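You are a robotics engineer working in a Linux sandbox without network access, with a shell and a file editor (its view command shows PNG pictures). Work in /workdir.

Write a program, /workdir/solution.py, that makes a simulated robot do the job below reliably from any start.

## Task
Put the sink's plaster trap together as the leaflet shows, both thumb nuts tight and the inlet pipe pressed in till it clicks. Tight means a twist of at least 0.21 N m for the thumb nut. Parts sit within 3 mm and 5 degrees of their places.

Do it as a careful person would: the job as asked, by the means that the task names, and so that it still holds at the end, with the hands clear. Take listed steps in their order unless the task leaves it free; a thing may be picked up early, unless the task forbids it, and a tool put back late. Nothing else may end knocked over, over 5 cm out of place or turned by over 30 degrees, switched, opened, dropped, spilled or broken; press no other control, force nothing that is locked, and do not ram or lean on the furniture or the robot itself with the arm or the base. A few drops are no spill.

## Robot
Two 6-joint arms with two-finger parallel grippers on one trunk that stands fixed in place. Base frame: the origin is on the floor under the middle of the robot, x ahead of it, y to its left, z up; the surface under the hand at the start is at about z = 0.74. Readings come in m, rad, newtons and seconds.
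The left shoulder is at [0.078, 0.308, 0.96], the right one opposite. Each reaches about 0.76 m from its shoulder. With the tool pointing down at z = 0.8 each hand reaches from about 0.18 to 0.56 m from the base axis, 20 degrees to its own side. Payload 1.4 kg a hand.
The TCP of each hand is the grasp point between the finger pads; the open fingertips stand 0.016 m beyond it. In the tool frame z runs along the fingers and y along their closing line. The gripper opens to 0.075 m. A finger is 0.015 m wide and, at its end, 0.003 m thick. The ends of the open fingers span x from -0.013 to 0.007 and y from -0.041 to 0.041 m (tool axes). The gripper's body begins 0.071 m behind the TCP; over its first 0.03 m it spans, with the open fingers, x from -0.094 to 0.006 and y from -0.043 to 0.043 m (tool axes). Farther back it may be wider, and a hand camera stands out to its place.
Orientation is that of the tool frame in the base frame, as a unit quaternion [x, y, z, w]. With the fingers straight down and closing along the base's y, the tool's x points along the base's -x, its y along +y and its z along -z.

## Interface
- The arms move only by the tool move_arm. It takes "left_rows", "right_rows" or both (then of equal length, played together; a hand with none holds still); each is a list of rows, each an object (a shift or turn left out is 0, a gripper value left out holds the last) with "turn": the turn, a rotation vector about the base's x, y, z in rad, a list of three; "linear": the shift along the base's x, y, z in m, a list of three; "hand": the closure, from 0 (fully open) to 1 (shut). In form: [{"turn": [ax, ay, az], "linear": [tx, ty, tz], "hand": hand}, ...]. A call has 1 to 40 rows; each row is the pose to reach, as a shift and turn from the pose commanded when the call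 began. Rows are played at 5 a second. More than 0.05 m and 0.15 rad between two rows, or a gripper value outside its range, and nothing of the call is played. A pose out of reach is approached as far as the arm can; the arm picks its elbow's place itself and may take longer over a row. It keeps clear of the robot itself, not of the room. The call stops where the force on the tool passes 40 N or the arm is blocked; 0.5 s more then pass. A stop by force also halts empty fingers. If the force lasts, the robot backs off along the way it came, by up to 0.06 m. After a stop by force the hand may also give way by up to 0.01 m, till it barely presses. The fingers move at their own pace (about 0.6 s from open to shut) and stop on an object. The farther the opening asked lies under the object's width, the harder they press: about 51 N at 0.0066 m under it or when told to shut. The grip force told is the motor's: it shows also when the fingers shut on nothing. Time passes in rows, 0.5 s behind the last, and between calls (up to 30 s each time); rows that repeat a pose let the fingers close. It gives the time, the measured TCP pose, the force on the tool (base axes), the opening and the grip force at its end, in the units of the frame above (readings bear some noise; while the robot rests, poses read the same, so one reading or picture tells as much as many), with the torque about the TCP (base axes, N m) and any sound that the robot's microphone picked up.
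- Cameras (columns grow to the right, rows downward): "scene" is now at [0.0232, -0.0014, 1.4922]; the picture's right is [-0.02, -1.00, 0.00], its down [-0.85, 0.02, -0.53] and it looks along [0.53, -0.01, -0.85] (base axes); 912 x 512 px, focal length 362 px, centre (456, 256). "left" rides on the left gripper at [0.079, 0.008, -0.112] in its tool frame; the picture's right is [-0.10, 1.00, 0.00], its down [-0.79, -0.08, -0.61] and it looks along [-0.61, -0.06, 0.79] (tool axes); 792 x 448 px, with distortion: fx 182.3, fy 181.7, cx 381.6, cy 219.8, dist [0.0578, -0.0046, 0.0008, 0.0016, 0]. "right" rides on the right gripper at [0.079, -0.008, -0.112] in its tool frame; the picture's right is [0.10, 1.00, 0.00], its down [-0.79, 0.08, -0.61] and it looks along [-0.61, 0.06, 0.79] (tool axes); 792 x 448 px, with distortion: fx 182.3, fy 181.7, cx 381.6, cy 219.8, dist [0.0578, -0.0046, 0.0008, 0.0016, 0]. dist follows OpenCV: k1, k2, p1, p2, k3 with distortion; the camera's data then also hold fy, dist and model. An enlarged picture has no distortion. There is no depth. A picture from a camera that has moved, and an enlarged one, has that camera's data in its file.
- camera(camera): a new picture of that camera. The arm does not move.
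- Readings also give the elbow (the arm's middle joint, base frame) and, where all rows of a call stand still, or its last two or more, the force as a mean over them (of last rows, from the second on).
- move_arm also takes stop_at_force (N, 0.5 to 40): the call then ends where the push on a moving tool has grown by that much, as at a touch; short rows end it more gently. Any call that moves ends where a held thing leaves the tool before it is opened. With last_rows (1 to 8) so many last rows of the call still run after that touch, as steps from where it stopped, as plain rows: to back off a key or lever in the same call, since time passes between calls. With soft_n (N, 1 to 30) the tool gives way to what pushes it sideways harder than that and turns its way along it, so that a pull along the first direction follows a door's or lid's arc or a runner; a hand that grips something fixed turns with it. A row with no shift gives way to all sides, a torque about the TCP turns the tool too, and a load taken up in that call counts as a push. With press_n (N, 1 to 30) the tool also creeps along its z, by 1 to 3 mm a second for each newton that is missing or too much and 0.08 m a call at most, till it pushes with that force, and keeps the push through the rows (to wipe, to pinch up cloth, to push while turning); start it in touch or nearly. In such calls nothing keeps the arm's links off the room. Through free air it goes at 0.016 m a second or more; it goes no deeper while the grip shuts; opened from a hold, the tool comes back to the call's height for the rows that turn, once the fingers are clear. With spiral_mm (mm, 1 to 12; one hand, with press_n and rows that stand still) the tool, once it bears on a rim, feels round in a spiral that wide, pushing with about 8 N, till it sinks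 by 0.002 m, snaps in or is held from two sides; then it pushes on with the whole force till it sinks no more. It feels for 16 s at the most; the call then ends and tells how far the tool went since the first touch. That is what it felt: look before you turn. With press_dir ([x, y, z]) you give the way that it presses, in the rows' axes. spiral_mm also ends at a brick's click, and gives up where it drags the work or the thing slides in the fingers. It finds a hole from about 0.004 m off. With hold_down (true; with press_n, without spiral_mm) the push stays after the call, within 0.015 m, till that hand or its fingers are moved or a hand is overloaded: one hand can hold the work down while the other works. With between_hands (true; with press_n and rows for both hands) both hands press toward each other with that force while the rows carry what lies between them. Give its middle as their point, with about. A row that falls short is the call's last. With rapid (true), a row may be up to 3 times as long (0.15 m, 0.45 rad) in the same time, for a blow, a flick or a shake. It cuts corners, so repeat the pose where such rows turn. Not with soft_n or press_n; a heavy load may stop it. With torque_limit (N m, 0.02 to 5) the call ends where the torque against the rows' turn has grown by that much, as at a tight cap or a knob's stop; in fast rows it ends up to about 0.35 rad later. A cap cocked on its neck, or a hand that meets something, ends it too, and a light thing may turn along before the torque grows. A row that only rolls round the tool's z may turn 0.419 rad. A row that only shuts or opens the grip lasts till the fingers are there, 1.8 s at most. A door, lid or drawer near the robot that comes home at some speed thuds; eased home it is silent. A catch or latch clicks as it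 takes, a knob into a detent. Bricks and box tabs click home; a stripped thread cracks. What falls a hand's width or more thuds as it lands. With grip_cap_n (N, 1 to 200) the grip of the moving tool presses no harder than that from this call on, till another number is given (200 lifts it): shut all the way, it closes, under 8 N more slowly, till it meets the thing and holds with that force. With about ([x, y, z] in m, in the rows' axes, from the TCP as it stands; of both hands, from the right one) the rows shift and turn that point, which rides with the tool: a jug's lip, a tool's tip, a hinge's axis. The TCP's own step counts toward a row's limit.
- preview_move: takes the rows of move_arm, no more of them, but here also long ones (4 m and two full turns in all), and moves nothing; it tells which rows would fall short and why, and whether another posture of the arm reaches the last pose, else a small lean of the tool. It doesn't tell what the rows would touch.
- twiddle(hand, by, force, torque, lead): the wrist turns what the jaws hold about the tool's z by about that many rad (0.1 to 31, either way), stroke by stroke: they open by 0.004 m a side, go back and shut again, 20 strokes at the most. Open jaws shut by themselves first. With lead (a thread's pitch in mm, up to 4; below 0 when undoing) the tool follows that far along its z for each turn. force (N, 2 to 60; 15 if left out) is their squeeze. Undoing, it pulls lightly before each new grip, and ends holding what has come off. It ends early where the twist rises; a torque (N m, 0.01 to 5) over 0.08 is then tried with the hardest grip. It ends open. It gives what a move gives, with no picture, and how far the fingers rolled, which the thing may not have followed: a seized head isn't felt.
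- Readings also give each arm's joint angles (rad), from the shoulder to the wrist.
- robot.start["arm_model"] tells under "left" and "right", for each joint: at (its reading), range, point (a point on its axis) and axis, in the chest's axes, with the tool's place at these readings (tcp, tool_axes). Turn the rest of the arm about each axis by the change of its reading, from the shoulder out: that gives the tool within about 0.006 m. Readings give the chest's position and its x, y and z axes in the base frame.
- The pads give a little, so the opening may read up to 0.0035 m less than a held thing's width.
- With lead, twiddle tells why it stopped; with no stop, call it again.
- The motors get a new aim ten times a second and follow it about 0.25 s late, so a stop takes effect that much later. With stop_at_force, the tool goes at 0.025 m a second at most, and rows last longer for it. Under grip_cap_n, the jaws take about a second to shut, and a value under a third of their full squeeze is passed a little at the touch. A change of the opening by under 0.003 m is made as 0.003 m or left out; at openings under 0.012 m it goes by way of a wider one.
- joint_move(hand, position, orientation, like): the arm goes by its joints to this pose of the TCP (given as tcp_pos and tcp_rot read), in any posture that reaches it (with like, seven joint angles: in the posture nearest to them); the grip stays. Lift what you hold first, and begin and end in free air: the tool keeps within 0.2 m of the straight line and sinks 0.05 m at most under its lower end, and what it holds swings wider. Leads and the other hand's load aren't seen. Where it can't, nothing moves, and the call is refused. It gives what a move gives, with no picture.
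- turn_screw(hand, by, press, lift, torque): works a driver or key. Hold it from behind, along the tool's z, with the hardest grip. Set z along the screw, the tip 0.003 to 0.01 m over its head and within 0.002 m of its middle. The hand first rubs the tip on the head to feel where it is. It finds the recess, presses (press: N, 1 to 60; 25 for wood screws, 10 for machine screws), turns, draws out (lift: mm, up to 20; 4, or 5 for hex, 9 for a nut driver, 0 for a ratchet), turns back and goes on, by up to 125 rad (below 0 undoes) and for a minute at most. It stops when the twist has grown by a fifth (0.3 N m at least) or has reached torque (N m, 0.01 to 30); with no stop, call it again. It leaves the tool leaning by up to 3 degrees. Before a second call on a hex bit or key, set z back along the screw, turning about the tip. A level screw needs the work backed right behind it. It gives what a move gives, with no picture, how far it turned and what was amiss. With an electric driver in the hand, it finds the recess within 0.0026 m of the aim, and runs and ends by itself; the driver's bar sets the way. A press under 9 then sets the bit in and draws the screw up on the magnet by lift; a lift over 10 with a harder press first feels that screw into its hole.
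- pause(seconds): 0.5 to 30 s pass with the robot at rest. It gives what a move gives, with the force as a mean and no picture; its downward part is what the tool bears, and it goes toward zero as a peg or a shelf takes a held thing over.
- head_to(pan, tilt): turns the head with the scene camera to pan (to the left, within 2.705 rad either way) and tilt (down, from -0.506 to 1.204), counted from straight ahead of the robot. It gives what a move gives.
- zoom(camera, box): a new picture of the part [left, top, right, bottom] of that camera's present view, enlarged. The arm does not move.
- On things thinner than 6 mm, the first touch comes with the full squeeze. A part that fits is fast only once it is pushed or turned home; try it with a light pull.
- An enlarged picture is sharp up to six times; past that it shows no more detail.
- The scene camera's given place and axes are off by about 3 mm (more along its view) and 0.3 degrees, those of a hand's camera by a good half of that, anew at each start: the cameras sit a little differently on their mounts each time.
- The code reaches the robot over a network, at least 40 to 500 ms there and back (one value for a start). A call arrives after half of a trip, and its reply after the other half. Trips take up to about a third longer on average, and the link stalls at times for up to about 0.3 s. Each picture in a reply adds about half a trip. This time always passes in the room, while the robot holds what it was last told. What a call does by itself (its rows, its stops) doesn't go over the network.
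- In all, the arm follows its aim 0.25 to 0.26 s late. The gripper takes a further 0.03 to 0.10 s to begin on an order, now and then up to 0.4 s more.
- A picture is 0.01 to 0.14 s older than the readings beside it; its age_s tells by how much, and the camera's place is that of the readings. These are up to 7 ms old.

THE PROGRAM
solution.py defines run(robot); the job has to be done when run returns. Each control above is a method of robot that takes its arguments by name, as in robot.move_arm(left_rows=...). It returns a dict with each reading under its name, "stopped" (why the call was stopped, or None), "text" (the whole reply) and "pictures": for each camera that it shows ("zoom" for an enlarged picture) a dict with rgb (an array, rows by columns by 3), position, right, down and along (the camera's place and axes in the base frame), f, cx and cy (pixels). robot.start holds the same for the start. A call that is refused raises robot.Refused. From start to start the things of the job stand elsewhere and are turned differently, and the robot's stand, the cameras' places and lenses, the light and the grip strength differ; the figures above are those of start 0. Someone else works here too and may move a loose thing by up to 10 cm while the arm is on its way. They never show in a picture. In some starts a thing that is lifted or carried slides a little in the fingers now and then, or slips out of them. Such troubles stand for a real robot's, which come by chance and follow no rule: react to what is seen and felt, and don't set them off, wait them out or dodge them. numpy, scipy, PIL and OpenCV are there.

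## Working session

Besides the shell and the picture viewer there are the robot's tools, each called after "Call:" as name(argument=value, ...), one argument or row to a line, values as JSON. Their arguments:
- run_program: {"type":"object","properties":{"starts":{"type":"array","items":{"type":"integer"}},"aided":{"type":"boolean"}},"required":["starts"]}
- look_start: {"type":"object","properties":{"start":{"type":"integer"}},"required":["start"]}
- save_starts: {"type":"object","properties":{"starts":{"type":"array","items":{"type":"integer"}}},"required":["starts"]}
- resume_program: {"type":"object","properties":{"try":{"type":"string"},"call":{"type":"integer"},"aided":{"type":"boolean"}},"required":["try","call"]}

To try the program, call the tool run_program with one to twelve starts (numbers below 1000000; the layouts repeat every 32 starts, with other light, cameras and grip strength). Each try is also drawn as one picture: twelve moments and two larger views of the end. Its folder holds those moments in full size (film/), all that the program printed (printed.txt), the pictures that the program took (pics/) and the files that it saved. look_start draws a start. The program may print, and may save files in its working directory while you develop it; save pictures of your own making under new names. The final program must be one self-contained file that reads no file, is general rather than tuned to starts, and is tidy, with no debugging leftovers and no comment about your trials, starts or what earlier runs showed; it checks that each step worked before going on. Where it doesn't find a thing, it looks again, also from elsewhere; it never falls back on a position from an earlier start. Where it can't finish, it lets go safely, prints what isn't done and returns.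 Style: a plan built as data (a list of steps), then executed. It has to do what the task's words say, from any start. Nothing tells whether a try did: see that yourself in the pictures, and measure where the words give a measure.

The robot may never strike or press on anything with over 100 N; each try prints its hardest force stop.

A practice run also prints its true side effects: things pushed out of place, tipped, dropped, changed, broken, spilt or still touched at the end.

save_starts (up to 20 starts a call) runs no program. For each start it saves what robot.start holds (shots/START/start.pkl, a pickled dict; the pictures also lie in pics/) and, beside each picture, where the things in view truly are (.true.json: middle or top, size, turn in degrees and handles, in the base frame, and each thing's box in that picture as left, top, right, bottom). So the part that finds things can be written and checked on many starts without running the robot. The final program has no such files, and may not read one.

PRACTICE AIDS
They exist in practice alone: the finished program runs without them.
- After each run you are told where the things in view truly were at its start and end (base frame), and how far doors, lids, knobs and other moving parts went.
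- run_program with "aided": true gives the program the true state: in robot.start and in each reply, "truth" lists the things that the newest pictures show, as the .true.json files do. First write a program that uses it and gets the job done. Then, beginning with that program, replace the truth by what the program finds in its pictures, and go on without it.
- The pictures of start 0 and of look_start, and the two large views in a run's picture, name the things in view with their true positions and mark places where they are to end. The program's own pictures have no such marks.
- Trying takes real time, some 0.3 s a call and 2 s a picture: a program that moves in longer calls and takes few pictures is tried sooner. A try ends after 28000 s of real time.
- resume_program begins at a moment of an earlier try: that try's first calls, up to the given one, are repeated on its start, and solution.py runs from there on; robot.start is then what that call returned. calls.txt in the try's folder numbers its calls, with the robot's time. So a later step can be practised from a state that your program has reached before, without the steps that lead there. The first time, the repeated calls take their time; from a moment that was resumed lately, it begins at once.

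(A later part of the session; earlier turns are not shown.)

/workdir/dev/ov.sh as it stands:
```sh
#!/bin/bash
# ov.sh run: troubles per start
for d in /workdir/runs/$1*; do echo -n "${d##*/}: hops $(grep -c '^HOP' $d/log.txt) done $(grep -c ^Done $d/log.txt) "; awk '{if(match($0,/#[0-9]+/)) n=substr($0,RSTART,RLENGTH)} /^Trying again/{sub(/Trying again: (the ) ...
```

Call:
run_program(
  starts=[43,75,35,46,66,70,33,39,41,45,64,68],
  aided=true,
)

```text
start 43: the program ran to its end; ended at 1365 s after 644 calls; force stops 0; side effects: none; picture: runs/035_start43/film.png
truly, at the start (base frame, m): trap tank middle [0.463, -0.069, 0.792], turned -175.0 degrees; tall blue weir middle [0.7, 0.0, 0.784], turned 180.0 degrees; middle yellow weir middle [0.66, 0.0, 0.779], turned 180.0 degrees; low green weir middle [0.74, 0.0, 0.774], turned 180.0 degrees; strainer basket middle [0.343, 0.077, 0.778], turned 94.0 degrees; trap lid middle [0.727, 0.158, 0.753], turned -179.0 degrees; thumb nut middle [0.306, 0.166, 0.748], turned 8.0 degrees; thumb nut middle [0.307, -0.013, 0.748], turned -90.0 degrees; inlet pipe middle [0.444, 0.086, 0.759], turned -105.0 degrees; trap leaflet middle [0.521, -0.313, 0.873], turned -179.0 degrees
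truly, at the end (base frame, m): trap tank middle [0.317, -0.155, 0.792], turned -175.0 degrees; tall blue weir middle [0.359, -0.151, 0.782], turned -175.0 degrees; middle yellow weir middle [0.318, -0.156, 0.777], turned -175.0 degrees; low green weir middle [0.276, -0.159, 0.772], turned -175.0 degrees; strainer basket middle [0.393, -0.149, 0.782], turned 56.0 degrees; trap lid middle [0.33, -0.155, 0.837], turned -175.0 degrees; thumb nut middle [0.325, -0.091, 0.837], turned -81.0 degrees; thumb nut middle [0.336, -0.218, 0.837], turned -81.0 degrees; inlet pipe middle [0.392, -0.149, 0.858], turned -114.0 degrees; trap leaflet middle [0.523, -0.318, 0.873], turned -178.0 degrees
truly, parts that move: brown mailer right inner wall turns from 90 (shut) to 0 (open) degrees: 0 at the start, 0 to 0 on the way, 0 at the end; brown mailer right wall top turns from 90 (shut) to 0 (open) degrees: 0 at the start, 0 to 0 on the way, 0 at the end; brown mailer right outer wall turns from 90 (shut) to 0 (open) degrees: -0 at the start, -0 to -0 on the way, -0 at the end; brown mailer right back ear turns from 90 (shut) to 0 (open) degrees: 0 at the start, 0 to 0 on the way, 0 at the end; brown mailer right front ear turns from 90 (shut) to 0 (open) degrees: -0 at the start, -0 to -0 on the way, -0 at the end; brown mailer right lid wing turns from 90 (shut) to 0 (open) degrees: 0 at the start, 0 to 0 on the way, 0 at the end

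start 75: the program ran to its end; ended at 554 s after 232 calls; force stops 0; side effects: none; picture: runs/035_start75/film.png
truly, at the start (base frame, m): trap tank middle [0.463, -0.069, 0.792], turned -175.0 degrees; tall blue weir middle [0.7, 0.0, 0.784], turned 180.0 degrees; middle yellow weir middle [0.66, 0.0, 0.779], turned 180.0 degrees; low green weir middle [0.74, 0.0, 0.774], turned 180.0 degrees; strainer basket middle [0.343, 0.077, 0.778], turned 94.0 degrees; trap lid middle [0.727, 0.158, 0.753], turned -179.0 degrees; thumb nut middle [0.306, 0.166, 0.748], turned 8.0 degrees; thumb nut middle [0.307, -0.013, 0.748], turned -90.0 degrees; inlet pipe middle [0.444, 0.086, 0.759], turned -105.0 degrees; trap leaflet middle [0.521, -0.313, 0.873], turned -179.0 degrees
truly, at the end (base frame, m): trap tank middle [0.369, -0.136, 0.792], turned 173.0 degrees; tall blue weir middle [0.409, -0.15, 0.837], turned 175.0 degrees; middle yellow weir middle [0.369, -0.135, 0.777], turned 173.0 degrees; low green weir middle [0.74, 0.0, 0.774], turned -180.0 degrees; strainer basket middle [0.344, 0.077, 0.778], turned 95.0 degrees; trap lid middle [0.727, 0.158, 0.753], turned -179.0 degrees; thumb nut middle [0.306, 0.166, 0.748], turned 8.0 degrees; thumb nut middle [0.307, -0.013, 0.748], turned -90.0 degrees; inlet pipe middle [0.414, 0.091, 0.76], turned 176.0 degrees; trap leaflet middle [0.521, -0.313, 0.873], turned -179.0 degrees
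truly, parts that move: brown mailer right inner wall turns from 90 (shut) to 0 (open) degrees: 0 at the start, 0 to 0 on the way, 0 at the end; brown mailer right wall top turns from 90 (shut) to 0 (open) degrees: 0 at the start, 0 to 0 on the way, 0 at the end; brown mailer right outer wall turns from 90 (shut) to 0 (open) degrees: -0 at the start, -0 to -0 on the way, -0 at the end; brown mailer right back ear turns from 90 (shut) to 0 (open) degrees: 0 at the start, 0 to 0 on the way, 0 at the end; brown mailer right front ear turns from 90 (shut) to 0 (open) degrees: -0 at the start, -0 to -0 on the way, -0 at the end

start 35: the program ran to its end; ended at 1138 s after 568 calls; force stops 0; side effects: none; picture: runs/035_start35/film.png
truly, at the start (base frame, m): trap tank middle [0.626, -0.049, 0.792], turned -87.0 degrees; tall blue weir middle [0.55, 0.15, 0.784], turned -90.0 degrees; middle yellow weir middle [0.55, 0.11, 0.779], turned -90.0 degrees; low green weir middle [0.55, 0.19, 0.774], turned -90.0 degrees; strainer basket middle [0.458, -0.274, 0.778], turned 108.0 degrees; trap lid middle [0.437, -0.061, 0.753], turned -85.0 degrees; thumb nut middle [0.389, -0.266, 0.748], turned -100.0 degrees; thumb nut middle [0.537, -0.273, 0.748], turned 83.0 degrees; inlet pipe middle [0.634, -0.262, 0.759], turned -37.0 degrees; brown mailer right front ear middle [0.388, 0.499, 0.741], turned to -0.0 degrees (shut 90.0, open 0.0); yellow pot middle [0.45, 0.352, 0.754], turned -78.0 degrees; brown mailer right inner wall middle [0.461, 0.434, 0.741], turned to 0.0 degrees (shut 90.0, open 0.0); brown mailer right wall top middle [0.461, 0.462, 0.741], turned to 0.0 degrees (shut 90.0, open 0.0); brown mailer right outer wall middle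 [0.461, 0.491, 0.741], turned to -0.0 degrees (shut 90.0, open 0.0); brown mailer front wall middle [0.387, 0.62, 0.741], turned to 0.0 degrees (shut 90.0, open 0.0); plaster tablet middle [0.535, 0.348, 0.75], turned -4.0 degrees
truly, at the end (base frame, m): trap tank middle [0.447, -0.174, 0.792], turned -165.0 degrees; tall blue weir middle [0.487, -0.163, 0.782], turned -165.0 degrees; middle yellow weir middle [0.448, -0.174, 0.777], turned -165.0 degrees; low green weir middle [0.408, -0.183, 0.772], turned -165.0 degrees; strainer basket middle [0.521, -0.155, 0.782], turned 123.0 degrees; trap lid middle [0.46, -0.171, 0.837], turned -165.0 degrees; thumb nut middle [0.444, -0.108, 0.837], turned -78.0 degrees; thumb nut middle [0.477, -0.232, 0.837], turned 169.0 degrees; inlet pipe middle [0.52, -0.155, 0.858], turned -179.0 degrees; brown mailer right front ear middle [0.388, 0.499, 0.741], turned to -0.0 degrees (shut 90.0, open 0.0); brown mailer front wall middle [0.387, 0.62, 0.741], turned to 0.0 degrees (shut 90.0, open 0.0); yellow pot middle [0.45, 0.352, 0.754], turned -78.0 degrees; brown mailer right wall top middle [0.461, 0.462, 0.741], turned to 0.0 degrees (shut 90.0, open 0.0); brown mailer right inner wall middle [0.461, 0.434, 0.741], turned to 0.0 degrees (shut 90.0, open 0.0); brown mailer right outer wall middle [0.461, 0.491, 0.741], turned to -0.0 degrees (shut 90.0, open 0.0); brown mailer middle [0.461, 0.62, 0.741], turned -90.0 degrees
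truly, parts that move: brown mailer right front ear turns from 90 (shut) to 0 (open) degrees: -0 at the start, -0 to -0 on the way, -0 at the end; brown mailer right inner wall turns from 90 (shut) to 0 (open) degrees: 0 at the start, 0 to 0 on the way, 0 at the end; brown mailer right wall top turns from 90 (shut) to 0 (open) degrees: 0 at the start, 0 to 0 on the way, 0 at the end; brown mailer right outer wall turns from 90 (shut) to 0 (open) degrees: -0 at the start, -0 to -0 on the way, -0 at the end; brown mailer front wall turns from 90 (shut) to 0 (open) degrees: 0 at the start, 0 to 0 on the way, 0 at the end; brown mailer right back ear turns from 90 (shut) to 0 (open) degrees: 0 at the start, 0 to 0 on the way, 0 at the end; brown mailer right lid wing turns from 90 (shut) to 0 (open) degrees: 0 at the start, 0 to 0 on the way, 0 at the end

start 46: the program ran to its end; ended at 1139 s after 550 calls; force stops 0; side effects: none; picture: runs/035_start46/film.png
truly, at the start (base frame, m): trap tank middle [0.523, -0.061, 0.792], turned -100.0 degrees; tall blue weir middle [0.45, 0.15, 0.784], turned -90.0 degrees; middle yellow weir middle [0.45, 0.11, 0.779], turned -90.0 degrees; low green weir middle [0.45, 0.19, 0.774], turned -90.0 degrees; strainer basket middle [0.45, -0.256, 0.778], turned 76.0 degrees; trap lid middle [0.338, -0.045, 0.753], turned -90.0 degrees; thumb nut middle [0.335, -0.251, 0.748], turned -14.0 degrees; thumb nut middle [0.394, -0.194, 0.748], turned 97.0 degrees; inlet pipe middle [0.582, -0.253, 0.759], turned -114.0 degrees; yellow pot middle [0.35, 0.352, 0.754], turned -78.0 degrees; plaster tablet middle [0.435, 0.348, 0.75], turned -4.0 degrees
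truly, at the end (base frame, m): trap tank middle [0.328, -0.062, 0.792], turned -121.0 degrees; tall blue weir middle [0.349, -0.026, 0.782], turned -121.0 degrees; middle yellow weir middle [0.328, -0.061, 0.777], turned -121.0 degrees; low green weir middle [0.307, -0.096, 0.772], turned -121.0 degrees; strainer basket middle [0.367, 0.004, 0.782], turned 109.0 degrees; trap lid middle [0.335, -0.051, 0.837], turned -121.0 degrees; thumb nut middle [0.28, -0.017, 0.837], turned 86.0 degrees; thumb nut middle [0.39, -0.083, 0.837], turned -157.0 degrees; inlet pipe middle [0.367, 0.002, 0.858], turned -91.0 degrees; brown mailer right front ear middle [0.288, 0.499, 0.741], turned to -0.0 degrees (shut 90.0, open 0.0); yellow pot middle [0.35, 0.352, 0.754], turned -78.0 degrees; brown mailer right wall top middle [0.361, 0.462, 0.741], turned to 0.0 degrees (shut 90.0, open 0.0); brown mailer right inner wall middle [0.361, 0.434, 0.741], turned to 0.0 degrees (shut 90.0, open 0.0); brown mailer right outer wall middle [0.361, 0.491, 0.741], turned to -0.0 degrees (shut 90.0, open 0.0); brown mailer front wall middle [0.287, 0.62, 0.741], turned to 0.0 degrees (shut 90.0, open 0.0); brown mailer middle [0.361, 0.62, 0.741], turned -90.0 degrees
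truly, parts that move: brown mailer right front ear turns from 90 (shut) to 0 (open) degrees: -0 at the start, -0 to -0 on the way, -0 at the end; brown mailer right wall top turns from 90 (shut) to 0 (open) degrees: 0 at the start, 0 to 0 on the way, 0 at the end; brown mailer right outer wall turns from 90 (shut) to 0 (open) degrees: -0 at the start, -0 to -0 on the way, -0 at the end; brown mailer right inner wall turns from 90 (shut) to 0 (open) degrees: 0 at the start, 0 to 0 on the way, 0 at the end; brown mailer front wall turns from 90 (shut) to 0 (open) degrees: 0 at the start, 0 to 0 on the way, 0 at the end; brown mailer right back ear turns from 90 (shut) to 0 (open) degrees: 0 at the start, 0 to 0 on the way, 0 at the end; brown mailer right lid wing turns from 90 (shut) to 0 (open) degrees: 0 at the start, 0 to 0 on the way, 0 at the end

start 66: the program ran to its end; ended at 1177 s after 580 calls; force stops 0; side effects: none; picture: runs/035_start66/film.png
truly, at the start (base frame, m): trap tank middle [0.481, -0.065, 0.792], turned -180.0 degrees; tall blue weir middle [0.7, 0.0, 0.784], turned 180.0 degrees; middle yellow weir middle [0.66, 0.0, 0.779], turned 180.0 degrees; low green weir middle [0.74, 0.0, 0.774], turned 180.0 degrees; strainer basket middle [0.275, -0.226, 0.778], turned -51.0 degrees; trap lid middle [0.521, 0.138, 0.753], turned 179.0 degrees; thumb nut middle [0.362, 0.168, 0.748], turned -124.0 degrees; thumb nut middle [0.279, 0.062, 0.748], turned 142.0 degrees; inlet pipe middle [0.281, -0.025, 0.759], turned 40.0 degrees; trap leaflet middle [0.549, -0.281, 0.873], turned 176.0 degrees
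truly, at the end (base frame, m): trap tank middle [0.4, -0.072, 0.792], turned -137.0 degrees; tall blue weir middle [0.431, -0.044, 0.782], turned -137.0 degrees; middle yellow weir middle [0.4, -0.072, 0.777], turned -137.0 degrees; low green weir middle [0.37, -0.099, 0.772], turned -137.0 degrees; strainer basket middle [0.456, -0.02, 0.782], turned 51.0 degrees; trap lid middle [0.409, -0.062, 0.837], turned -138.0 degrees; thumb nut middle [0.453, -0.11, 0.837], turned 161.0 degrees; thumb nut middle [0.366, -0.016, 0.837], turned 129.0 degrees; inlet pipe middle [0.455, -0.02, 0.858], turned -123.0 degrees
truly, parts that move: brown mailer right inner wall turns from 90 (shut) to 0 (open) degrees: 0 at the start, 0 to 0 on the way, 0 at the end; brown mailer right wall top turns from 90 (shut) to 0 (open) degrees: 0 at the start, 0 to 0 on the way, 0 at the end; brown mailer right outer wall turns from 90 (shut) to 0 (open) degrees: -0 at the start, -0 to -0 on the way, -0 at the end; brown mailer right back ear turns from 90 (shut) to 0 (open) degrees: 0 at the start, 0 to 0 on the way, 0 at the end; brown mailer right front ear turns from 90 (shut) to 0 (open) degrees: -0 at the start, -0 to -0 on the way, -0 at the end

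start 70: the program ran to its end; ended at 1143 s after 548 calls; force stops 0; side effects: none; picture: runs/035_start70/film.png
truly, at the start (base frame, m): trap tank middle [0.494, -0.082, 0.792], turned 180.0 degrees; tall blue weir middle [0.7, 0.0, 0.784], turned 180.0 degrees; middle yellow weir middle [0.66, 0.0, 0.779], turned 180.0 degrees; low green weir middle [0.74, 0.0, 0.774], turned 180.0 degrees; strainer basket middle [0.315, -0.09, 0.778], turned 122.0 degrees; trap lid middle [0.517, 0.121, 0.753], turned 173.0 degrees; thumb nut middle [0.371, 0.137, 0.748], turned 17.0 degrees; thumb nut middle [0.239, 0.135, 0.748], turned -99.0 degrees; inlet pipe middle [0.293, 0.078, 0.759], turned 94.0 degrees; trap leaflet middle [0.579, -0.307, 0.873], turned 179.0 degrees
truly, at the end (base frame, m): trap tank middle [0.341, -0.086, 0.792], turned 176.0 degrees; tall blue weir middle [0.382, -0.09, 0.782], turned 176.0 degrees; middle yellow weir middle [0.342, -0.087, 0.777], turned 176.0 degrees; low green weir middle [0.301, -0.083, 0.772], turned 176.0 degrees; strainer basket middle [0.417, -0.092, 0.782], turned 73.0 degrees; trap lid middle [0.356, -0.086, 0.837], turned 176.0 degrees; thumb nut middle [0.35, -0.151, 0.837], turned -100.0 degrees; thumb nut middle [0.359, -0.023, 0.837], turned -67.0 degrees; inlet pipe middle [0.418, -0.09, 0.858], turned -103.0 degrees
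truly, parts that move: brown mailer right inner wall turns from 90 (shut) to 0 (open) degrees: 0 at the start, 0 to 0 on the way, 0 at the end; brown mailer right outer wall turns from 90 (shut) to 0 (open) degrees: -0 at the start, -0 to -0 on the way, -0 at the end; brown mailer right back ear turns from 90 (shut) to 0 (open) degrees: 0 at the start, 0 to 0 on the way, 0 at the end; brown mailer right front ear turns from 90 (shut) to 0 (open) degrees: -0 at the start, -0 to -0 on the way, -0 at the end; brown mailer right lid wing turns from 90 (shut) to 0 (open) degrees: 0 at the start, 0 to 0 on the way, 0 at the end

start 33: the program ran to its end; ended at 1271 s after 565 calls; force stops 0; side effects: none; picture: runs/035_start33/film.png
truly, at the start (base frame, m): trap tank middle [0.559, -0.057, 0.792], turned -89.0 degrees; tall blue weir middle [0.5, 0.15, 0.784], turned -90.0 degrees; middle yellow weir middle [0.5, 0.11, 0.779], turned -90.0 degrees; low green weir middle [0.5, 0.19, 0.774], turned -90.0 degrees; strainer basket middle [0.543, -0.284, 0.778], turned 108.0 degrees; trap lid middle [0.381, -0.044, 0.753], turned -92.0 degrees; thumb nut middle [0.509, -0.204, 0.748], turned 101.0 degrees; thumb nut middle [0.312, -0.212, 0.748], turned 162.0 degrees; inlet pipe middle [0.631, -0.254, 0.759], turned 103.0 degrees; brown mailer right front ear middle [0.338, 0.499, 0.741], turned to -0.0 degrees (shut 90.0, open 0.0); yellow pot middle [0.4, 0.352, 0.754], turned -78.0 degrees; brown mailer right inner wall middle [0.411, 0.434, 0.741], turned to 0.0 degrees (shut 90.0, open 0.0); brown mailer right wall top middle [0.411, 0.462, 0.741], turned to 0.0 degrees (shut 90.0, open 0.0); brown mailer right outer wall middle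 [0.411, 0.491, 0.741], turned to -0.0 degrees (shut 90.0, open 0.0); plaster tablet middle [0.485, 0.348, 0.75], turned -4.0 degrees; brown mailer front wall middle [0.336, 0.62, 0.741], turned to 0.0 degrees (shut 90.0, open 0.0)
truly, at the end (base frame, m): trap tank middle [0.406, -0.058, 0.792], turned -138.0 degrees; tall blue weir middle [0.437, -0.03, 0.782], turned -138.0 degrees; middle yellow weir middle [0.407, -0.058, 0.777], turned -138.0 degrees; low green weir middle [0.376, -0.085, 0.772], turned -138.0 degrees; strainer basket middle [0.463, -0.008, 0.782], turned 134.0 degrees; trap lid middle [0.417, -0.049, 0.837], turned -138.0 degrees; thumb nut middle [0.459, -0.097, 0.837], turned -118.0 degrees; thumb nut middle [0.373, -0.002, 0.837], turned -103.0 degrees; inlet pipe middle [0.463, -0.008, 0.858], turned -46.0 degrees; brown mailer right front ear middle [0.338, 0.499, 0.741], turned to -0.0 degrees (shut 90.0, open 0.0); brown mailer front wall middle [0.336, 0.62, 0.741], turned to 0.0 degrees (shut 90.0, open 0.0); yellow pot middle [0.4, 0.352, 0.754], turned -78.0 degrees; brown mailer right wall top middle [0.411, 0.462, 0.741], turned to 0.0 degrees (shut 90.0, open 0.0); brown mailer right inner wall middle [0.411, 0.434, 0.741], turned to 0.0 degrees (shut 90.0, open 0.0); brown mailer right outer wall middle [0.411, 0.491, 0.741], turned to -0.0 degrees (shut 90.0, open 0.0); brown mailer middle [0.411, 0.62, 0.741], turned -90.0 degrees
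truly, parts that move: brown mailer right front ear turns from 90 (shut) to 0 (open) degrees: -0 at the start, -0 to -0 on the way, -0 at the end; brown mailer right inner wall turns from 90 (shut) to 0 (open) degrees: 0 at the start, 0 to 0 on the way, 0 at the end; brown mailer right wall top turns from 90 (shut) to 0 (open) degrees: 0 at the start, 0 to 0 on the way, 0 at the end; brown mailer right outer wall turns from 90 (shut) to 0 (open) degrees: -0 at the start, -0 to -0 on the way, -0 at the end; brown mailer front wall turns from 90 (shut) to 0 (open) degrees: 0 at the start, 0 to 0 on the way, 0 at the end; brown mailer right back ear turns from 90 (shut) to 0 (open) degrees: 0 at the start, 0 to 0 on the way, 0 at the end; brown mailer right lid wing turns from 90 (shut) to 0 (open) degrees: 0 at the start, 0 to 0 on the way, 0 at the end

start 39: the program ran to its end; ended at 1251 s after 665 calls; force stops 0; side effects: none; picture: runs/035_start39/film.png
truly, at the start (base frame, m): trap tank middle [0.627, 0.002, 0.792], turned -90.0 degrees; tall blue weir middle [0.55, 0.2, 0.784], turned -90.0 degrees; middle yellow weir middle [0.55, 0.16, 0.779], turned -90.0 degrees; low green weir middle [0.55, 0.24, 0.774], turned -90.0 degrees; strainer basket middle [0.489, -0.133, 0.778], turned 160.0 degrees; trap lid middle [0.429, -0.001, 0.753], turned -180.0 degrees; thumb nut middle [0.588, -0.195, 0.748], turned -24.0 degrees; thumb nut middle [0.694, -0.196, 0.748], turned 144.0 degrees; inlet pipe middle [0.379, -0.187, 0.759], turned 180.0 degrees; yellow pot middle [0.45, 0.402, 0.754], turned -78.0 degrees; brown mailer right front ear middle [0.388, 0.549, 0.741], turned to -0.0 degrees (shut 90.0, open 0.0); brown mailer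 right inner wall middle [0.461, 0.484, 0.741], turned to 0.0 degrees (shut 90.0, open 0.0); brown mailer right wall top middle [0.461, 0.512, 0.741], turned to 0.0 degrees (shut 90.0, open 0.0); brown mailer right outer wall middle [0.461, 0.541, 0.741], turned to -0.0 degrees (shut 90.0, open 0.0); plaster tablet middle [0.535, 0.398, 0.75], turned -4.0 degrees; brown mailer front wall middle [0.386, 0.67, 0.741], turned to 0.0 degrees (shut 90.0, open 0.0)
truly, at the end (base frame, m): trap tank middle [0.354, 0.223, 0.792], turned -99.0 degrees; tall blue weir middle [0.36, 0.264, 0.782], turned -100.0 degrees; middle yellow weir middle [0.354, 0.224, 0.777], turned -100.0 degrees; low green weir middle [0.348, 0.183, 0.772], turned -100.0 degrees; strainer basket middle [0.366, 0.298, 0.782], turned 93.0 degrees; trap lid middle [0.357, 0.236, 0.837], turned -99.0 degrees; thumb nut middle [0.293, 0.247, 0.837], turned 54.0 degrees; thumb nut middle [0.419, 0.226, 0.837], turned -121.0 degrees; inlet pipe middle [0.367, 0.298, 0.858], turned -114.0 degrees; brown mailer right front ear middle [0.388, 0.549, 0.741], turned to -0.0 degrees (shut 90.0, open 0.0); yellow pot middle [0.45, 0.402, 0.754], turned -78.0 degrees; brown mailer right inner wall middle [0.461, 0.484, 0.741], turned to 0.0 degrees (shut 90.0, open 0.0); brown mailer right wall top middle [0.461, 0.512, 0.741], turned to 0.0 degrees (shut 90.0, open 0.0); brown mailer right outer wall middle [0.461, 0.541, 0.741], turned to -0.0 degrees (shut 90.0, open 0.0); brown mailer front wall middle [0.386, 0.67, 0.741], turned to 0.0 degrees (shut 90.0, open 0.0); brown mailer middle [0.461, 0.67, 0.741], turned -90.0 degrees
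truly, parts that move: brown mailer right front ear turns from 90 (shut) to 0 (open) degrees: -0 at the start, -0 to -0 on the way, -0 at the end; brown mailer right inner wall turns from 90 (shut) to 0 (open) degrees: 0 at the start, 0 to 0 on the way, 0 at the end; brown mailer right wall top turns from 90 (shut) to 0 (open) degrees: 0 at the start, 0 to 0 on the way, 0 at the end; brown mailer right outer wall turns from 90 (shut) to 0 (open) degrees: -0 at the start, -0 to -0 on the way, -0 at the end; brown mailer front wall turns from 90 (shut) to 0 (open) degrees: 0 at the start, 0 to 0 on the way, 0 at the end; brown mailer right back ear turns from 90 (shut) to 0 (open) degrees: 0 at the start, 0 to 0 on the way, 0 at the end; brown mailer right lid wing turns from 90 (shut) to 0 (open) degrees: 0 at the start, 0 to 0 on the way, 0 at the end

start 41: the program ran to its end; ended at 1165 s after 573 calls; force stops 0; side effects: none; picture: runs/035_start41/film.png
truly, at the start (base frame, m): trap tank middle [0.53, -0.057, 0.792], turned -86.0 degrees; tall blue weir middle [0.45, 0.15, 0.784], turned -90.0 degrees; middle yellow weir middle [0.45, 0.11, 0.779], turned -90.0 degrees; low green weir middle [0.45, 0.19, 0.774], turned -90.0 degrees; strainer basket middle [0.482, -0.238, 0.778], turned -173.0 degrees; trap lid middle [0.329, -0.079, 0.753], turned -85.0 degrees; thumb nut middle [0.244, -0.243, 0.748], turned 122.0 degrees; thumb nut middle [0.619, -0.223, 0.748], turned 93.0 degrees; inlet pipe middle [0.343, -0.231, 0.759], turned -163.0 degrees; yellow pot middle [0.35, 0.352, 0.754], turned -78.0 degrees; plaster tablet middle [0.435, 0.348, 0.75], turned -4.0 degrees
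truly, at the end (base frame, m): trap tank middle [0.334, -0.067, 0.792], turned -139.0 degrees; tall blue weir middle [0.365, -0.04, 0.782], turned -139.0 degrees; middle yellow weir middle [0.335, -0.068, 0.777], turned -139.0 degrees; low green weir middle [0.304, -0.094, 0.772], turned -139.0 degrees; strainer basket middle [0.391, -0.017, 0.782], turned -147.0 degrees; trap lid middle [0.343, -0.058, 0.837], turned -139.0 degrees; thumb nut middle [0.302, -0.01, 0.837], turned -76.0 degrees; thumb nut middle [0.386, -0.107, 0.837], turned 156.0 degrees; inlet pipe middle [0.39, -0.018, 0.858], turned -92.0 degrees; brown mailer right front ear middle [0.288, 0.499, 0.741], turned to -0.0 degrees (shut 90.0, open 0.0); brown mailer right wall top middle [0.361, 0.462, 0.741], turned to 0.0 degrees (shut 90.0, open 0.0); yellow pot middle [0.35, 0.352, 0.754], turned -78.0 degrees; brown mailer right inner wall middle [0.361, 0.434, 0.741], turned to 0.0 degrees (shut 90.0, open 0.0); brown mailer right outer wall middle [0.361, 0.491, 0.741], turned to -0.0 degrees (shut 90.0, open 0.0); brown mailer front wall middle [0.286, 0.62, 0.741], turned to 0.0 degrees (shut 90.0, open 0.0); brown mailer middle [0.361, 0.62, 0.741], turned -90.0 degrees
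truly, parts that move: brown mailer right front ear turns from 90 (shut) to 0 (open) degrees: -0 at the start, -0 to -0 on the way, -0 at the end; brown mailer right wall top turns from 90 (shut) to 0 (open) degrees: 0 at the start, 0 to 0 on the way, 0 at the end; brown mailer right inner wall turns from 90 (shut) to 0 (open) degrees: 0 at the start, 0 to 0 on the way, 0 at the end; brown mailer right outer wall turns from 90 (shut) to 0 (open) degrees: -0 at the start, -0 to -0 on the way, -0 at the end; brown mailer front wall turns from 90 (shut) to 0 (open) degrees: 0 at the start, 0 to 0 on the way, 0 at the end; brown mailer right lid wing turns from 90 (shut) to 0 (open) degrees: 0 at the start, 0 to 0 on the way, 0 at the end; brown mailer right back ear turns from 90 (shut) to 0 (open) degrees: 0 at the start, 0 to 0 on the way, 0 at the end

start 45: the program ran to its end; ended at 1046 s after 546 calls; force stops 0; side effects: none; picture: runs/035_start45/film.png
truly, at the start (base frame, m): trap tank middle [0.576, -0.117, 0.792], turned -89.0 degrees; tall blue weir middle [0.5, 0.1, 0.784], turned -90.0 degrees; middle yellow weir middle [0.5, 0.06, 0.779], turned -90.0 degrees; low green weir middle [0.5, 0.14, 0.774], turned -90.0 degrees; strainer basket middle [0.446, -0.265, 0.778], turned 23.0 degrees; trap lid middle [0.372, -0.072, 0.753], turned 104.0 degrees; thumb nut middle [0.376, -0.278, 0.748], turned 55.0 degrees; thumb nut middle [0.534, -0.328, 0.748], turned 59.0 degrees; inlet pipe middle [0.653, -0.274, 0.759], turned 15.0 degrees; yellow pot middle [0.4, 0.302, 0.754], turned -78.0 degrees; plaster tablet middle [0.485, 0.298, 0.75], turned -4.0 degrees
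truly, at the end (base frame, m): trap tank middle [0.378, -0.094, 0.792], turned -150.0 degrees; tall blue weir middle [0.413, -0.073, 0.782], turned -150.0 degrees; middle yellow weir middle [0.378, -0.094, 0.777], turned -150.0 degrees; low green weir middle [0.343, -0.115, 0.772], turned -150.0 degrees; strainer basket middle [0.443, -0.056, 0.782], turned 42.0 degrees; trap lid middle [0.39, -0.088, 0.837], turned -149.0 degrees; thumb nut middle [0.357, -0.032, 0.837], turned -178.0 degrees; thumb nut middle [0.422, -0.143, 0.837], turned 104.0 degrees; inlet pipe middle [0.443, -0.057, 0.858], turned -48.0 degrees; brown mailer right front ear middle [0.338, 0.449, 0.741], turned to -0.0 degrees (shut 90.0, open 0.0); brown mailer front wall middle [0.337, 0.57, 0.741], turned to 0.0 degrees (shut 90.0, open 0.0); brown mailer right outer wall middle [0.411, 0.441, 0.741], turned to -0.0 degrees (shut 90.0, open 0.0); brown mailer right wall top middle [0.411, 0.412, 0.741], turned to 0.0 degrees (shut 90.0, open 0.0); brown mailer right inner wall middle [0.411, 0.384, 0.741], turned to 0.0 degrees (shut 90.0, open 0.0); brown mailer middle [0.411, 0.57, 0.741], turned -90.0 degrees; yellow pot middle [0.4, 0.302, 0.754], turned -78.0 degrees
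truly, parts that move: brown mailer right front ear turns from 90 (shut) to 0 (open) degrees: -0 at the start, -0 to -0 on the way, -0 at the end; brown mailer front wall turns from 90 (shut) to 0 (open) degrees: 0 at the start, 0 to 0 on the way, 0 at the end; brown mailer right outer wall turns from 90 (shut) to 0 (open) degrees: -0 at the start, -0 to -0 on the way, -0 at the end; brown mailer right wall top turns from 90 (shut) to 0 (open) degrees: 0 at the start, 0 to 0 on the way, 0 at the end; brown mailer right inner wall turns from 90 (shut) to 0 (open) degrees: 0 at the start, 0 to 0 on the way, 0 at the end; brown mailer right back ear turns from 90 (shut) to 0 (open) degrees: 0 at the start, 0 to 0 on the way, 0 at the end; brown mailer right lid wing turns from 90 (shut) to 0 (open) degrees: 0 at the start, 0 to 0 on the way, 0 at the end

start 64: the program ran to its end; ended at 1225 s after 565 calls; force stops 0; side effects: none; picture: runs/035_start64/film.png
truly, at the start (base frame, m): trap tank middle [0.561, -0.047, 0.792], turned -87.0 degrees; tall blue weir middle [0.5, 0.15, 0.784], turned -90.0 degrees; middle yellow weir middle [0.5, 0.11, 0.779], turned -90.0 degrees; low green weir middle [0.5, 0.19, 0.774], turned -90.0 degrees; strainer basket middle [0.476, -0.218, 0.778], turned -163.0 degrees; trap lid middle [0.382, -0.042, 0.753], turned -91.0 degrees; thumb nut middle [0.394, -0.247, 0.748], turned -44.0 degrees; thumb nut middle [0.404, -0.185, 0.748], turned -117.0 degrees; inlet pipe middle [0.588, -0.231, 0.759], turned 141.0 degrees; yellow pot middle [0.4, 0.352, 0.754], turned -78.0 degrees; plaster tablet middle [0.485, 0.348, 0.75], turned -4.0 degrees
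truly, at the end (base frame, m): trap tank middle [0.367, -0.041, 0.792], turned -84.0 degrees; tall blue weir middle [0.364, 0.0, 0.782], turned -85.0 degrees; middle yellow weir middle [0.367, -0.041, 0.777], turned -84.0 degrees; low green weir middle [0.371, -0.082, 0.772], turned -84.0 degrees; strainer basket middle [0.361, 0.034, 0.782], turned -97.0 degrees; trap lid middle [0.366, -0.028, 0.837], turned -84.0 degrees; thumb nut middle [0.302, -0.034, 0.837], turned 5.0 degrees; thumb nut middle [0.43, -0.022, 0.837], turned 55.0 degrees; inlet pipe middle [0.36, 0.034, 0.858], turned -62.0 degrees; brown mailer right front ear middle [0.338, 0.499, 0.741], turned to -0.0 degrees (shut 90.0, open 0.0); brown mailer front wall middle [0.337, 0.62, 0.741], turned to 0.0 degrees (shut 90.0, open 0.0); brown mailer right wall top middle [0.411, 0.462, 0.741], turned to 0.0 degrees (shut 90.0, open 0.0); yellow pot middle [0.4, 0.352, 0.754], turned -78.0 degrees; brown mailer right inner wall middle [0.411, 0.434, 0.741], turned to 0.0 degrees (shut 90.0, open 0.0); brown mailer right outer wall middle [0.411, 0.491, 0.741], turned to -0.0 degrees (shut 90.0, open 0.0); brown mailer middle [0.411, 0.62, 0.741], turned -90.0 degrees
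truly, parts that move: brown mailer right front ear turns from 90 (shut) to 0 (open) degrees: -0 at the start, -0 to -0 on the way, -0 at the end; brown mailer right wall top turns from 90 (shut) to 0 (open) degrees: 0 at the start, 0 to 0 on the way, 0 at the end; brown mailer right inner wall turns from 90 (shut) to 0 (open) degrees: 0 at the start, 0 to 0 on the way, 0 at the end; brown mailer right outer wall turns from 90 (shut) to 0 (open) degrees: -0 at the start, -0 to -0 on the way, -0 at the end; brown mailer front wall turns from 90 (shut) to 0 (open) degrees: 0 at the start, 0 to 0 on the way, 0 at the end; brown mailer right back ear turns from 90 (shut) to 0 (open) degrees: 0 at the start, 0 to 0 on the way, 0 at the end; brown mailer right lid wing turns from 90 (shut) to 0 (open) degrees: 0 at the start, 0 to 0 on the way, 0 at the end

start 68: the program ran to its end; ended at 1222 s after 576 calls; force stops 0; side effects: none; picture: runs/035_start68/film.png
truly, at the start (base frame, m): trap tank middle [0.578, -0.05, 0.792], turned -93.0 degrees; tall blue weir middle [0.5, 0.15, 0.784], turned -90.0 degrees; middle yellow weir middle [0.5, 0.11, 0.779], turned -90.0 degrees; low green weir middle [0.5, 0.19, 0.774], turned -90.0 degrees; strainer basket middle [0.495, -0.245, 0.778], turned 68.0 degrees; trap lid middle [0.387, -0.053, 0.753], turned -93.0 degrees; thumb nut middle [0.309, -0.245, 0.748], turned -61.0 degrees; thumb nut middle [0.385, -0.215, 0.748], turned -137.0 degrees; inlet pipe middle [0.658, -0.279, 0.759], turned -152.0 degrees; brown mailer right front ear middle [0.338, 0.499, 0.741], turned to -0.0 degrees (shut 90.0, open 0.0); yellow pot middle [0.4, 0.352, 0.754], turned -78.0 degrees; brown mailer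 right inner wall middle [0.411, 0.434, 0.741], turned to 0.0 degrees (shut 90.0, open 0.0); brown mailer right wall top middle [0.411, 0.462, 0.741], turned to 0.0 degrees (shut 90.0, open 0.0); brown mailer right outer wall middle [0.411, 0.491, 0.741], turned to -0.0 degrees (shut 90.0, open 0.0); plaster tablet middle [0.485, 0.348, 0.75], turned -4.0 degrees; brown mailer right back ear middle [0.484, 0.499, 0.741], turned to 0.0 degrees (shut 90.0, open 0.0)
truly, at the end (base frame, m): trap tank middle [0.394, -0.061, 0.792], turned -163.0 degrees; tall blue weir middle [0.434, -0.049, 0.782], turned -163.0 degrees; middle yellow weir middle [0.395, -0.061, 0.777], turned -163.0 degrees; low green weir middle [0.355, -0.073, 0.772], turned -163.0 degrees; strainer basket middle [0.466, -0.039, 0.782], turned 14.0 degrees; trap lid middle [0.408, -0.058, 0.837], turned -163.0 degrees; thumb nut middle [0.388, 0.004, 0.837], turned -81.0 degrees; thumb nut middle [0.426, -0.118, 0.837], turned -61.0 degrees; inlet pipe middle [0.467, -0.039, 0.858], turned 92.0 degrees; brown mailer right front ear middle [0.338, 0.499, 0.741], turned to -0.0 degrees (shut 90.0, open 0.0); brown mailer front wall middle [0.336, 0.62, 0.741], turned to 0.0 degrees (shut 90.0, open 0.0); yellow pot middle [0.4, 0.352, 0.754], turned -78.0 degrees; brown mailer right wall top middle [0.411, 0.462, 0.741], turned to 0.0 degrees (shut 90.0, open 0.0); brown mailer right inner wall middle [0.411, 0.434, 0.741], turned to 0.0 degrees (shut 90.0, open 0.0); brown mailer right outer wall middle [0.411, 0.491, 0.741], turned to -0.0 degrees (shut 90.0, open 0.0); brown mailer middle [0.411, 0.62, 0.741], turned -90.0 degrees
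truly, parts that move: brown mailer right front ear turns from 90 (shut) to 0 (open) degrees: -0 at the start, -0 to -0 on the way, -0 at the end; brown mailer right inner wall turns from 90 (shut) to 0 (open) degrees: 0 at the start, 0 to 0 on the way, 0 at the end; brown mailer right wall top turns from 90 (shut) to 0 (open) degrees: 0 at the start, 0 to 0 on the way, 0 at the end; brown mailer right outer wall turns from 90 (shut) to 0 (open) degrees: -0 at the start, -0 to -0 on the way, -0 at the end; brown mailer right back ear turns from 90 (shut) to 0 (open) degrees: 0 at the start, 0 to 0 on the way, 0 at the end; brown mailer front wall turns from 90 (shut) to 0 (open) degrees: 0 at the start, 0 to 0 on the way, 0 at the end; brown mailer right lid wing turns from 90 (shut) to 0 (open) degrees: 0 at the start, 0 to 0 on the way, 0 at the end
```

```bash
cd /workdir/dev; ./ov.sh 035; python3 lg.py 035_start75 95 240 | cut -c1-170 | head -120
```

```text
035_start33: hops 12 done 8 
035_start35: hops 13 done 8 
035_start39: hops 16 done 8 | #474 fingers miss the second nut. 
035_start41: hops 12 done 8 
035_start43: hops 19 done 8 | #71 left arm does not reach the place. | #77 left arm was held up on its way. | #85 blue weir is not where it was. | #97 blue weir is not in the fingers. | #120 blue weir is not in the fingers. | #222 left arm does not reach the place. 
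035_start45: hops 11 done 8 
035_start46: hops 12 done 8 
035_start64: hops 13 done 8 
035_start66: hops 13 done 8 | #90 left arm does not reach the place. 
035_start68: hops 13 done 8 | #122 basket is not where it was. 
035_start70: hops 12 done 8 
035_start75: hops 13 done 1 | #78 yellow weir does not go in. | #103 yellow weir does not go in. | #104 left arm does not reach the place. | #124 left arm does not reach the place. | #140 tank is not where it was. | #141 left arm does not reach the place. | #183 blue weir does not go in. | #187 blue weir does not come down to the table. | #218 blue weir is not where it was. | #225 blue weir is not where it was. | #232 blue weir is not where it was. 
== 035_start75
. #101 scene yellow weir: sup 0.76 shown 0.77 d [-0.1 -6.9 1.9] r 0.5
TROUBLE enter the yellow weir does not go in
Trying again: the yellow weir does not go in.
TROUBLE set_down the left arm does not reach the place
Trying again: the left arm does not reach the place.
ck 106  HOP left yellow weir skew 45 take(169.5 474.4 1031.9 y51.2 t46.7) spare 140 -> seat (371.1 -92.6 789.0 y-176.5 t0.1) spare 121
go #108 l at [367.9 -38.4 911.1] err [-0. -0.4 -0.2] F [0.1 0.2 1.6] w 3.9 in tank (12.7 0.3 108.8 y0.1 t0.3)
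slide #110 l at [368.2 -37.6 893. ] err [0.2 0.8 -0.4] F [1.1 -0.9 1.5] w 3.9 in tank (12.7 -0.7 90.6 y0.4 t0.1)
shake #113 l at [368. -37.4 874. ] err [0. 0.7 1.4] F [-1.3 0.7 -0.1] w 3.9 in tank (12.8 -0.6 71.3 y0.2 t0.3)
ck 117  . #119 scene yellow weir: sup 0.33 shown 0.65 d [-0.8 0.6 -1.8] r 0.4
. #119 scene yellow weir: sup 0.29 shown 0.67 d [-1.8 -2.1 -2.2] r 0.7
. #119 scene yellow weir: sup 0.29 shown 0.69 d [-2.9 -1.2 -3.3] r 0.2
. #119 scene yellow weir: sup 0.11 shown 0.69 d [-1.7 0.5 1.6] r 3.2
. #119 scene yellow weir: sup 0.15 shown 0.71 d [0.7 1.2 1.5] r 2.6
. #119 scene yellow weir: sup 0.15 shown 0.71 d [0.3 1.4 -0.8] r 2.3
. #119 scene yellow weir: sup 0.20 shown 0.75 d [1.6 0.7 1.8] r 3.7
. #119 scene yellow weir: sup 0.16 shown 0.77 d [0.2 1.4 1.7] r 0.4
. #119 scene yellow weir: sup 0.16 shown 0.78 d [-0.6 1.6 1.4] r 0.7
. #119 scene yellow weir: sup 0.18 shown 0.78 d [-1.1 1.8 -0.2] r 1.1
. #119 scene yellow weir: sup 0.17 shown 0.80 d [-0.4 1.5 1.5] r 1.2
. #119 scene yellow weir: sup 0.17 shown 0.82 d [1.1 1.4 0. ] r 0.8
. #119 scene yellow weir: sup 0.17 shown 0.83 d [0.8 1.4 -0.8] r 1.6
. #119 scene yellow weir: sup 0.18 shown 0.83 d [0.7 1.5 -3.8] r 2.0
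. #119 scene yellow weir: sup 0.15 shown 0.88 d [0.3 1.5 1.6] r 0.9
. #119 scene yellow weir: sup 0.30 shown 0.91 d [1.7 1.4 3.9] r 1.3
. #119 scene yellow weir: sup 0.31 shown 0.91 d [1. 1.6 2.3] r 1.0
. #119 scene yellow weir: sup 0.31 shown 0.91 d [0.8 1.7 0.5] r 1.1
. #119 scene yellow weir: sup 0.30 shown 0.91 d [-0. 1.7 -1.2] r 0.3
. #119 scene yellow weir: sup 0.30 shown 0.96 d [1.1 1.7 2.3] r 1.1
. #119 scene yellow weir: sup 0.31 shown 0.97 d [0.4 1.8 0.7] r 1.1
. #119 scene yellow weir: sup 0.30 shown 0.97 d [0.1 1.9 -0.3] r 0.5
. #119 scene yellow weir: sup 0.29 shown 0.97 d [-0.6 2.1 -2.1] r 0.4
. #119 scene yellow weir: sup 0.30 shown 0.99 d [-0.3 2. -3.5] r 2.2
. #119 scene yellow weir: sup 0.14 shown 1.00 d [1.2 2.2 3.7] r 1.0
off yellow weir -0.0 True
Done: slide the yellow weir into its slots.
HOP left blue weir skew 30 take(689.8 48.2 813.9 y-91.5 t69.7) spare 8 -> seat (412.0 -90.1 774.1 y-176.5 t0.1) spare 163
. #121 left blue weir: sup 0.42 shown 0.84 d [0.2 -2.9 8. ] r 2.5
. #121 left blue weir: sup 0.42 shown 0.84 d [-0.3 -1.2 8.1] r 2.5
. #124 left blue weir: sup 0.12 shown 0.82 d [2.3 0.2 3.4] r 0.4
. #124 left blue weir: sup 0.54 shown 0.83 d [9.7 1.8 2.7] r 2.7
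TROUBLE slide the left arm does not reach the place
Trying again: the left arm does not reach the place.
ck 127  . #129 scene blue weir: sup 0.59 shown 0.84 d [-6.1 -1.2 1.3] r 2.0
HOP left blue weir skew 36 take(693.2 47.5 814.9 y-87.1 t64.2) spare 7 -> seat (411.9 -90.1 774.0 y-176.5 t0.1) spare 145
. #138 left blue weir: sup 0.87 shown 0.72 d [2.5 -9.4 3.8] r 7.8
go #139 l at [407. -29.3 904.7] err [-2.1 8.2 -15.1] F [-0.5 0.2 -3.5] w 3.9 in tank (-27.8 -11.5 91.7 y0.9 t1.8)
. #140 left blue weir: sup 0.18 shown 0.69 d [-0.8 1.3 2.1] r 2.8
. #140 left blue weir: sup 0.66 shown 0.78 d [-1.3 -3.5 -5.3] r 13.6
. #140 left tank: sup 0.11 shown 0.93 d [2.2 -3.6 3.5] r 0.8
. #140 left tank: sup 0.16 shown 0.97 d [8.1 -3.9 0.2] r 2.4
. #140 left tank: sup 0.18 shown 0.97 d [13.1 -3.3 0.2] r 3.0
. #140 left tank: sup 0.15 shown 0.99 d [11.7 -4.2 -0.2] r 1.7
TROUBLE enter the tank is not where it was
Trying again: the tank is not where it was.
TROUBLE set_down the left arm does not reach the place
Trying again: the left arm does not reach the place.
ck 143  . #144 scene tank: sup 0.09 shown 0.96 d [0.7 -0.1 0.1] r 0.3
. #145 scene tank: sup 0.05 shown 0.97 d [0.1 -0.2 -0.1] r 0.3
. #145 scene tank: sup 0.17 shown 0.96 d [11.3 -2. 0.1] r 2.8
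. #145 scene tank: sup 0.17 shown 0.95 d [-23.2 -5.7 0.3] r 2.8
. #145 scene tank: sup 0.18 shown 0.97 d [-12.5 -9.3 -11.1] r 7.8
HOP right tank take(306.4 -36.9 827.0 y96.2 t0.0) spare 62 -> spot (380.0 -120.0 740.0 y171.2 t0.0) spare 86
ck 159  HOP left blue weir skew 45 take(171.9 475.8 1032.3 y52.2 t45.9) spare 135 -> seat (405.7 -122.5 774.0 y171.1 t0.1) spare 100
go #162 l at [417.4 -64.3 912.3] err [-0.2 0.6 -0.2] F [-6.2 4.1 0.1] w 3.9 in tank (-27.7 -0.5 108.8 y0.1 t0.0)
. #163 left blue weir: sup 0.50 shown 0.78 d [-1.1 -0.8 -5.1] r 6.7
slide #164 l at [417.5 -67.7 894.7] err [-0.3 -0.8 -0.9] F [-0.3 -0.6 0.7] w 3.9 in tank (-27.0 0.8 89.6 y-0.3 t0.4)
. #165 left blue weir: sup 0.53 shown 0.82 d [0.4 4. -11.3] r 14.5
. #166 scene blue weir: sup 0.07 shown 0.94 d [0. -2.5 0.2] r 0.7
. #166 scene blue weir: sup 0.63 shown 0.84 d [1.5 -0.6 12. ] r 16.2
shake #167 l at [421.8 -76.5 887.2] err [3.4 -4. 11.9] F [-4.8 1.4 1.2] w 3.9 in tank (-33.3 4.5 82.6 y-0.3 t1.9)
slide #168 l at [415.9 -72.6 895. ] err [-2.5 -0.2 -5.2] F [-0.1 0.5 -3.3] w 3.9 in tank (-24.3 0.5 89.7 y-0.1 t1.0)
slide #169 l at [416.3 -72.7 892.8] err [-2. -0. -3.8] F [2.7 -1.2 0.6] w 3.9 in tank (-25.0 0.6 87.5 y-0.3 t0.7)
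. #170 left blue weir: sup 0.43 shown 0.77 d [1.1 5.6 -5. ] r 4.9
shake #172 l at [420.6 -77.8 887.7] err [2.6 -4. 11.8] F [-3.7 1.7 1.3] w 3.9 in tank (-31.8 5.4 82.7 y-0.7 t1.9)
slide #173 l at [415.2 -74.7 895.9] err [-2.5 -0.7 -4.8] F [0.2 1.4 -1.8] w 3.9 in tank (-23.4 2.1 90.2 y-0.5 t1.1)
slide #174 l at [417. -74.3 895.1] err [-1.2 -0.8 -1.9] F [0.5 0. 0.5] w 3.9 in tank (-25.7 1.7 89.6 y-0.4 t0.9)
. #175 left blue weir: sup 0.39 shown 0.88 d [5. 20.1 -7.9] r 2.0
shake #177 l at [420.3 -83.2 889.1] err [3.1 -4.8 12.7] F [1.9 0. 2. ] w 3.9 in tank (-33.0 6.0 83.8 y-0.6 t2.2)
slide #178 l at [415. -78.8 894.8] err [-2.2 -0.4 -6.5] F [0.3 -1. -3.1] w 3.9 in tank (-24.4 1.0 88.5 y-0.3 t1.1)
slide #179 l at [415.1 -78.8 894.6] err [-2.1 -0.4 -3. ] F [4. -2. 1.1] w 3.9 in tank (-24.8 0.8 88.2 y-0.3 t0.7)
. #180 left blue weir: sup 0.48 shown 0.80 d [-0.2 2.9 -13.3] r 5.8
. #181 scene blue weir: sup 0.09 shown 0.83 d [0.6 1.7 -1.3] r 0.3
. #181 scene blue weir: sup 0.61 shown 0.83 d [1.5 -0.8 12.4] r 7.2
shake #182 l at [417.8 -86.3 889.9] err [2.7 -5.2 11.7] F [-1.9 1.1 0.1] w 3.9 in tank (-32.2 7.4 83.1 y-0.7 t2.5)
slide #183 l at [410.6 -80. 897.8] err [-4.2 1.3 -5.2] F [-0.3 0. -2.1] w 3.9 in tank (-21.3 0.4 89.9 y-0.4 t1.3)
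TROUBLE enter the blue weir does not go in
Trying again: the blue weir does not go in.
. #186 left blue weir: sup 0.42 shown 0.85 d [-0.1 6.1 -5.1] r 3.5
TROUBLE set_down the blue weir does not come down to the table
Trying again: the blue weir does not come down to the table.
ck 189  . #190 scene tank: sup 0.12 shown 0.97 d [-0.5 -0.8 -0.3] r 0.4
. #191 scene tank: sup 0.08 shown 0.97 d [0.1 0.1 -0.3] r 0.2
. #191 scene tank: sup 0.57 shown 0.98 d [-3.9 -9. 0. ] r 4.6
HOP left blue weir skew 45 take(167.8 466.4 1044.9 y52.6 t48.5) spare 132 -> seat (402.2 -129.3 774.0 y175.7 t0.1) spare 118
go #192 l at [410.2 -87.1 921. ] err [1.2 -0.7 3.9] F [0.7 1. 2. ] w 3.9 in tank (-30.4 1.2 113.2 y0.3 t0.9)
. #193 left blue weir: sup 0.28 shown 0.81 d [0.1 0. 0.1] r 0.8
. #193 left blue weir: sup 0.42 shown 0.71 d [-2.2 -4.6 7.1] r 2.5
slide #194 l at [408.4 -81.7 888.5] err [-0.8 1. -2.7] F [0.2 0.6 0.6] w 3.9 in tank (-26.2 -1.3 87.9 y-0.2 t0.7)
. #195 left blue weir: sup 0.43 shown 0.81 d [1. 7.6 -9.9] r 6.8
. #196 scene blue weir: sup 0.10 shown 0.78 d [0.5 4.9 3.3] r 1.9
. #196 scene blue weir: sup 0.24 shown 0.73 d [1.4 6.4 16.8] r 7.3
. #196 scene blue weir: sup 0.19 shown 0.78 d [1.4 6.2 16.5] r 6.8
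shake #197 l at [409.8 -81.6 869. ] err [-0.1 -0.8 -0.7] F [0.9 -0.5 0.9] w 3.9 in tank (-27.9 0.6 69.0 y0.1 t0.2)
ck 201  . #202 scene tank: sup 0.14 shown 0.83 d [1. -0.7 0.4] r 0.5
. #203 scene tank: sup 0.09 shown 0.83 d [1.1 -0.7 -0.4] r 0.3
. #203 scene tank: sup 0.58 shown 0.82 d [2.9 -7.6 0.1] r 2.9
. #204 scene blue weir: sup 0.21 shown 0.80 d [-0.1 1.5 1.1] r 3.4
. #204 scene blue weir: sup 0.11 shown 0.44 d [-0.9 0.5 -1.1] r 1.2
. #204 scene blue weir: sup 0.06 shown 0.41 d [-0.2 1. -1.2] r 0.5
. #204 scene blue weir: sup 0.08 shown 0.47 d [-2.3 -1.4 -2.6] r 2.1
. #204 scene blue weir: sup 0.07 shown 0.61 d [-1.1 1.2 0.1] r 2.0
. #204 scene blue weir: sup 0.12 shown 0.66 d [-0. 0.6 2.1] r 2.2
. #204 scene blue weir: sup 0.13 shown 0.67 d [-0.6 0.8 0.3] r 2.0
. #204 scene blue weir: sup 0.14 shown 0.71 d [0.3 0.4 1.5] r 3.1
. #204 scene blue weir: sup 0.14 shown 0.70 d [-0.2 0.7 1.3] r 2.8
. #204 scene blue weir: sup 0.18 shown 0.71 d [-0.5 0.9 1. ] r 3.3
. #204 scene blue weir: sup 0.21 shown 0.73 d [-0.1 0.9 2.3] r 3.4
. #204 scene blue weir: sup 0.18 shown 0.82 d [0.7 1. 3.1] r 3.3
```

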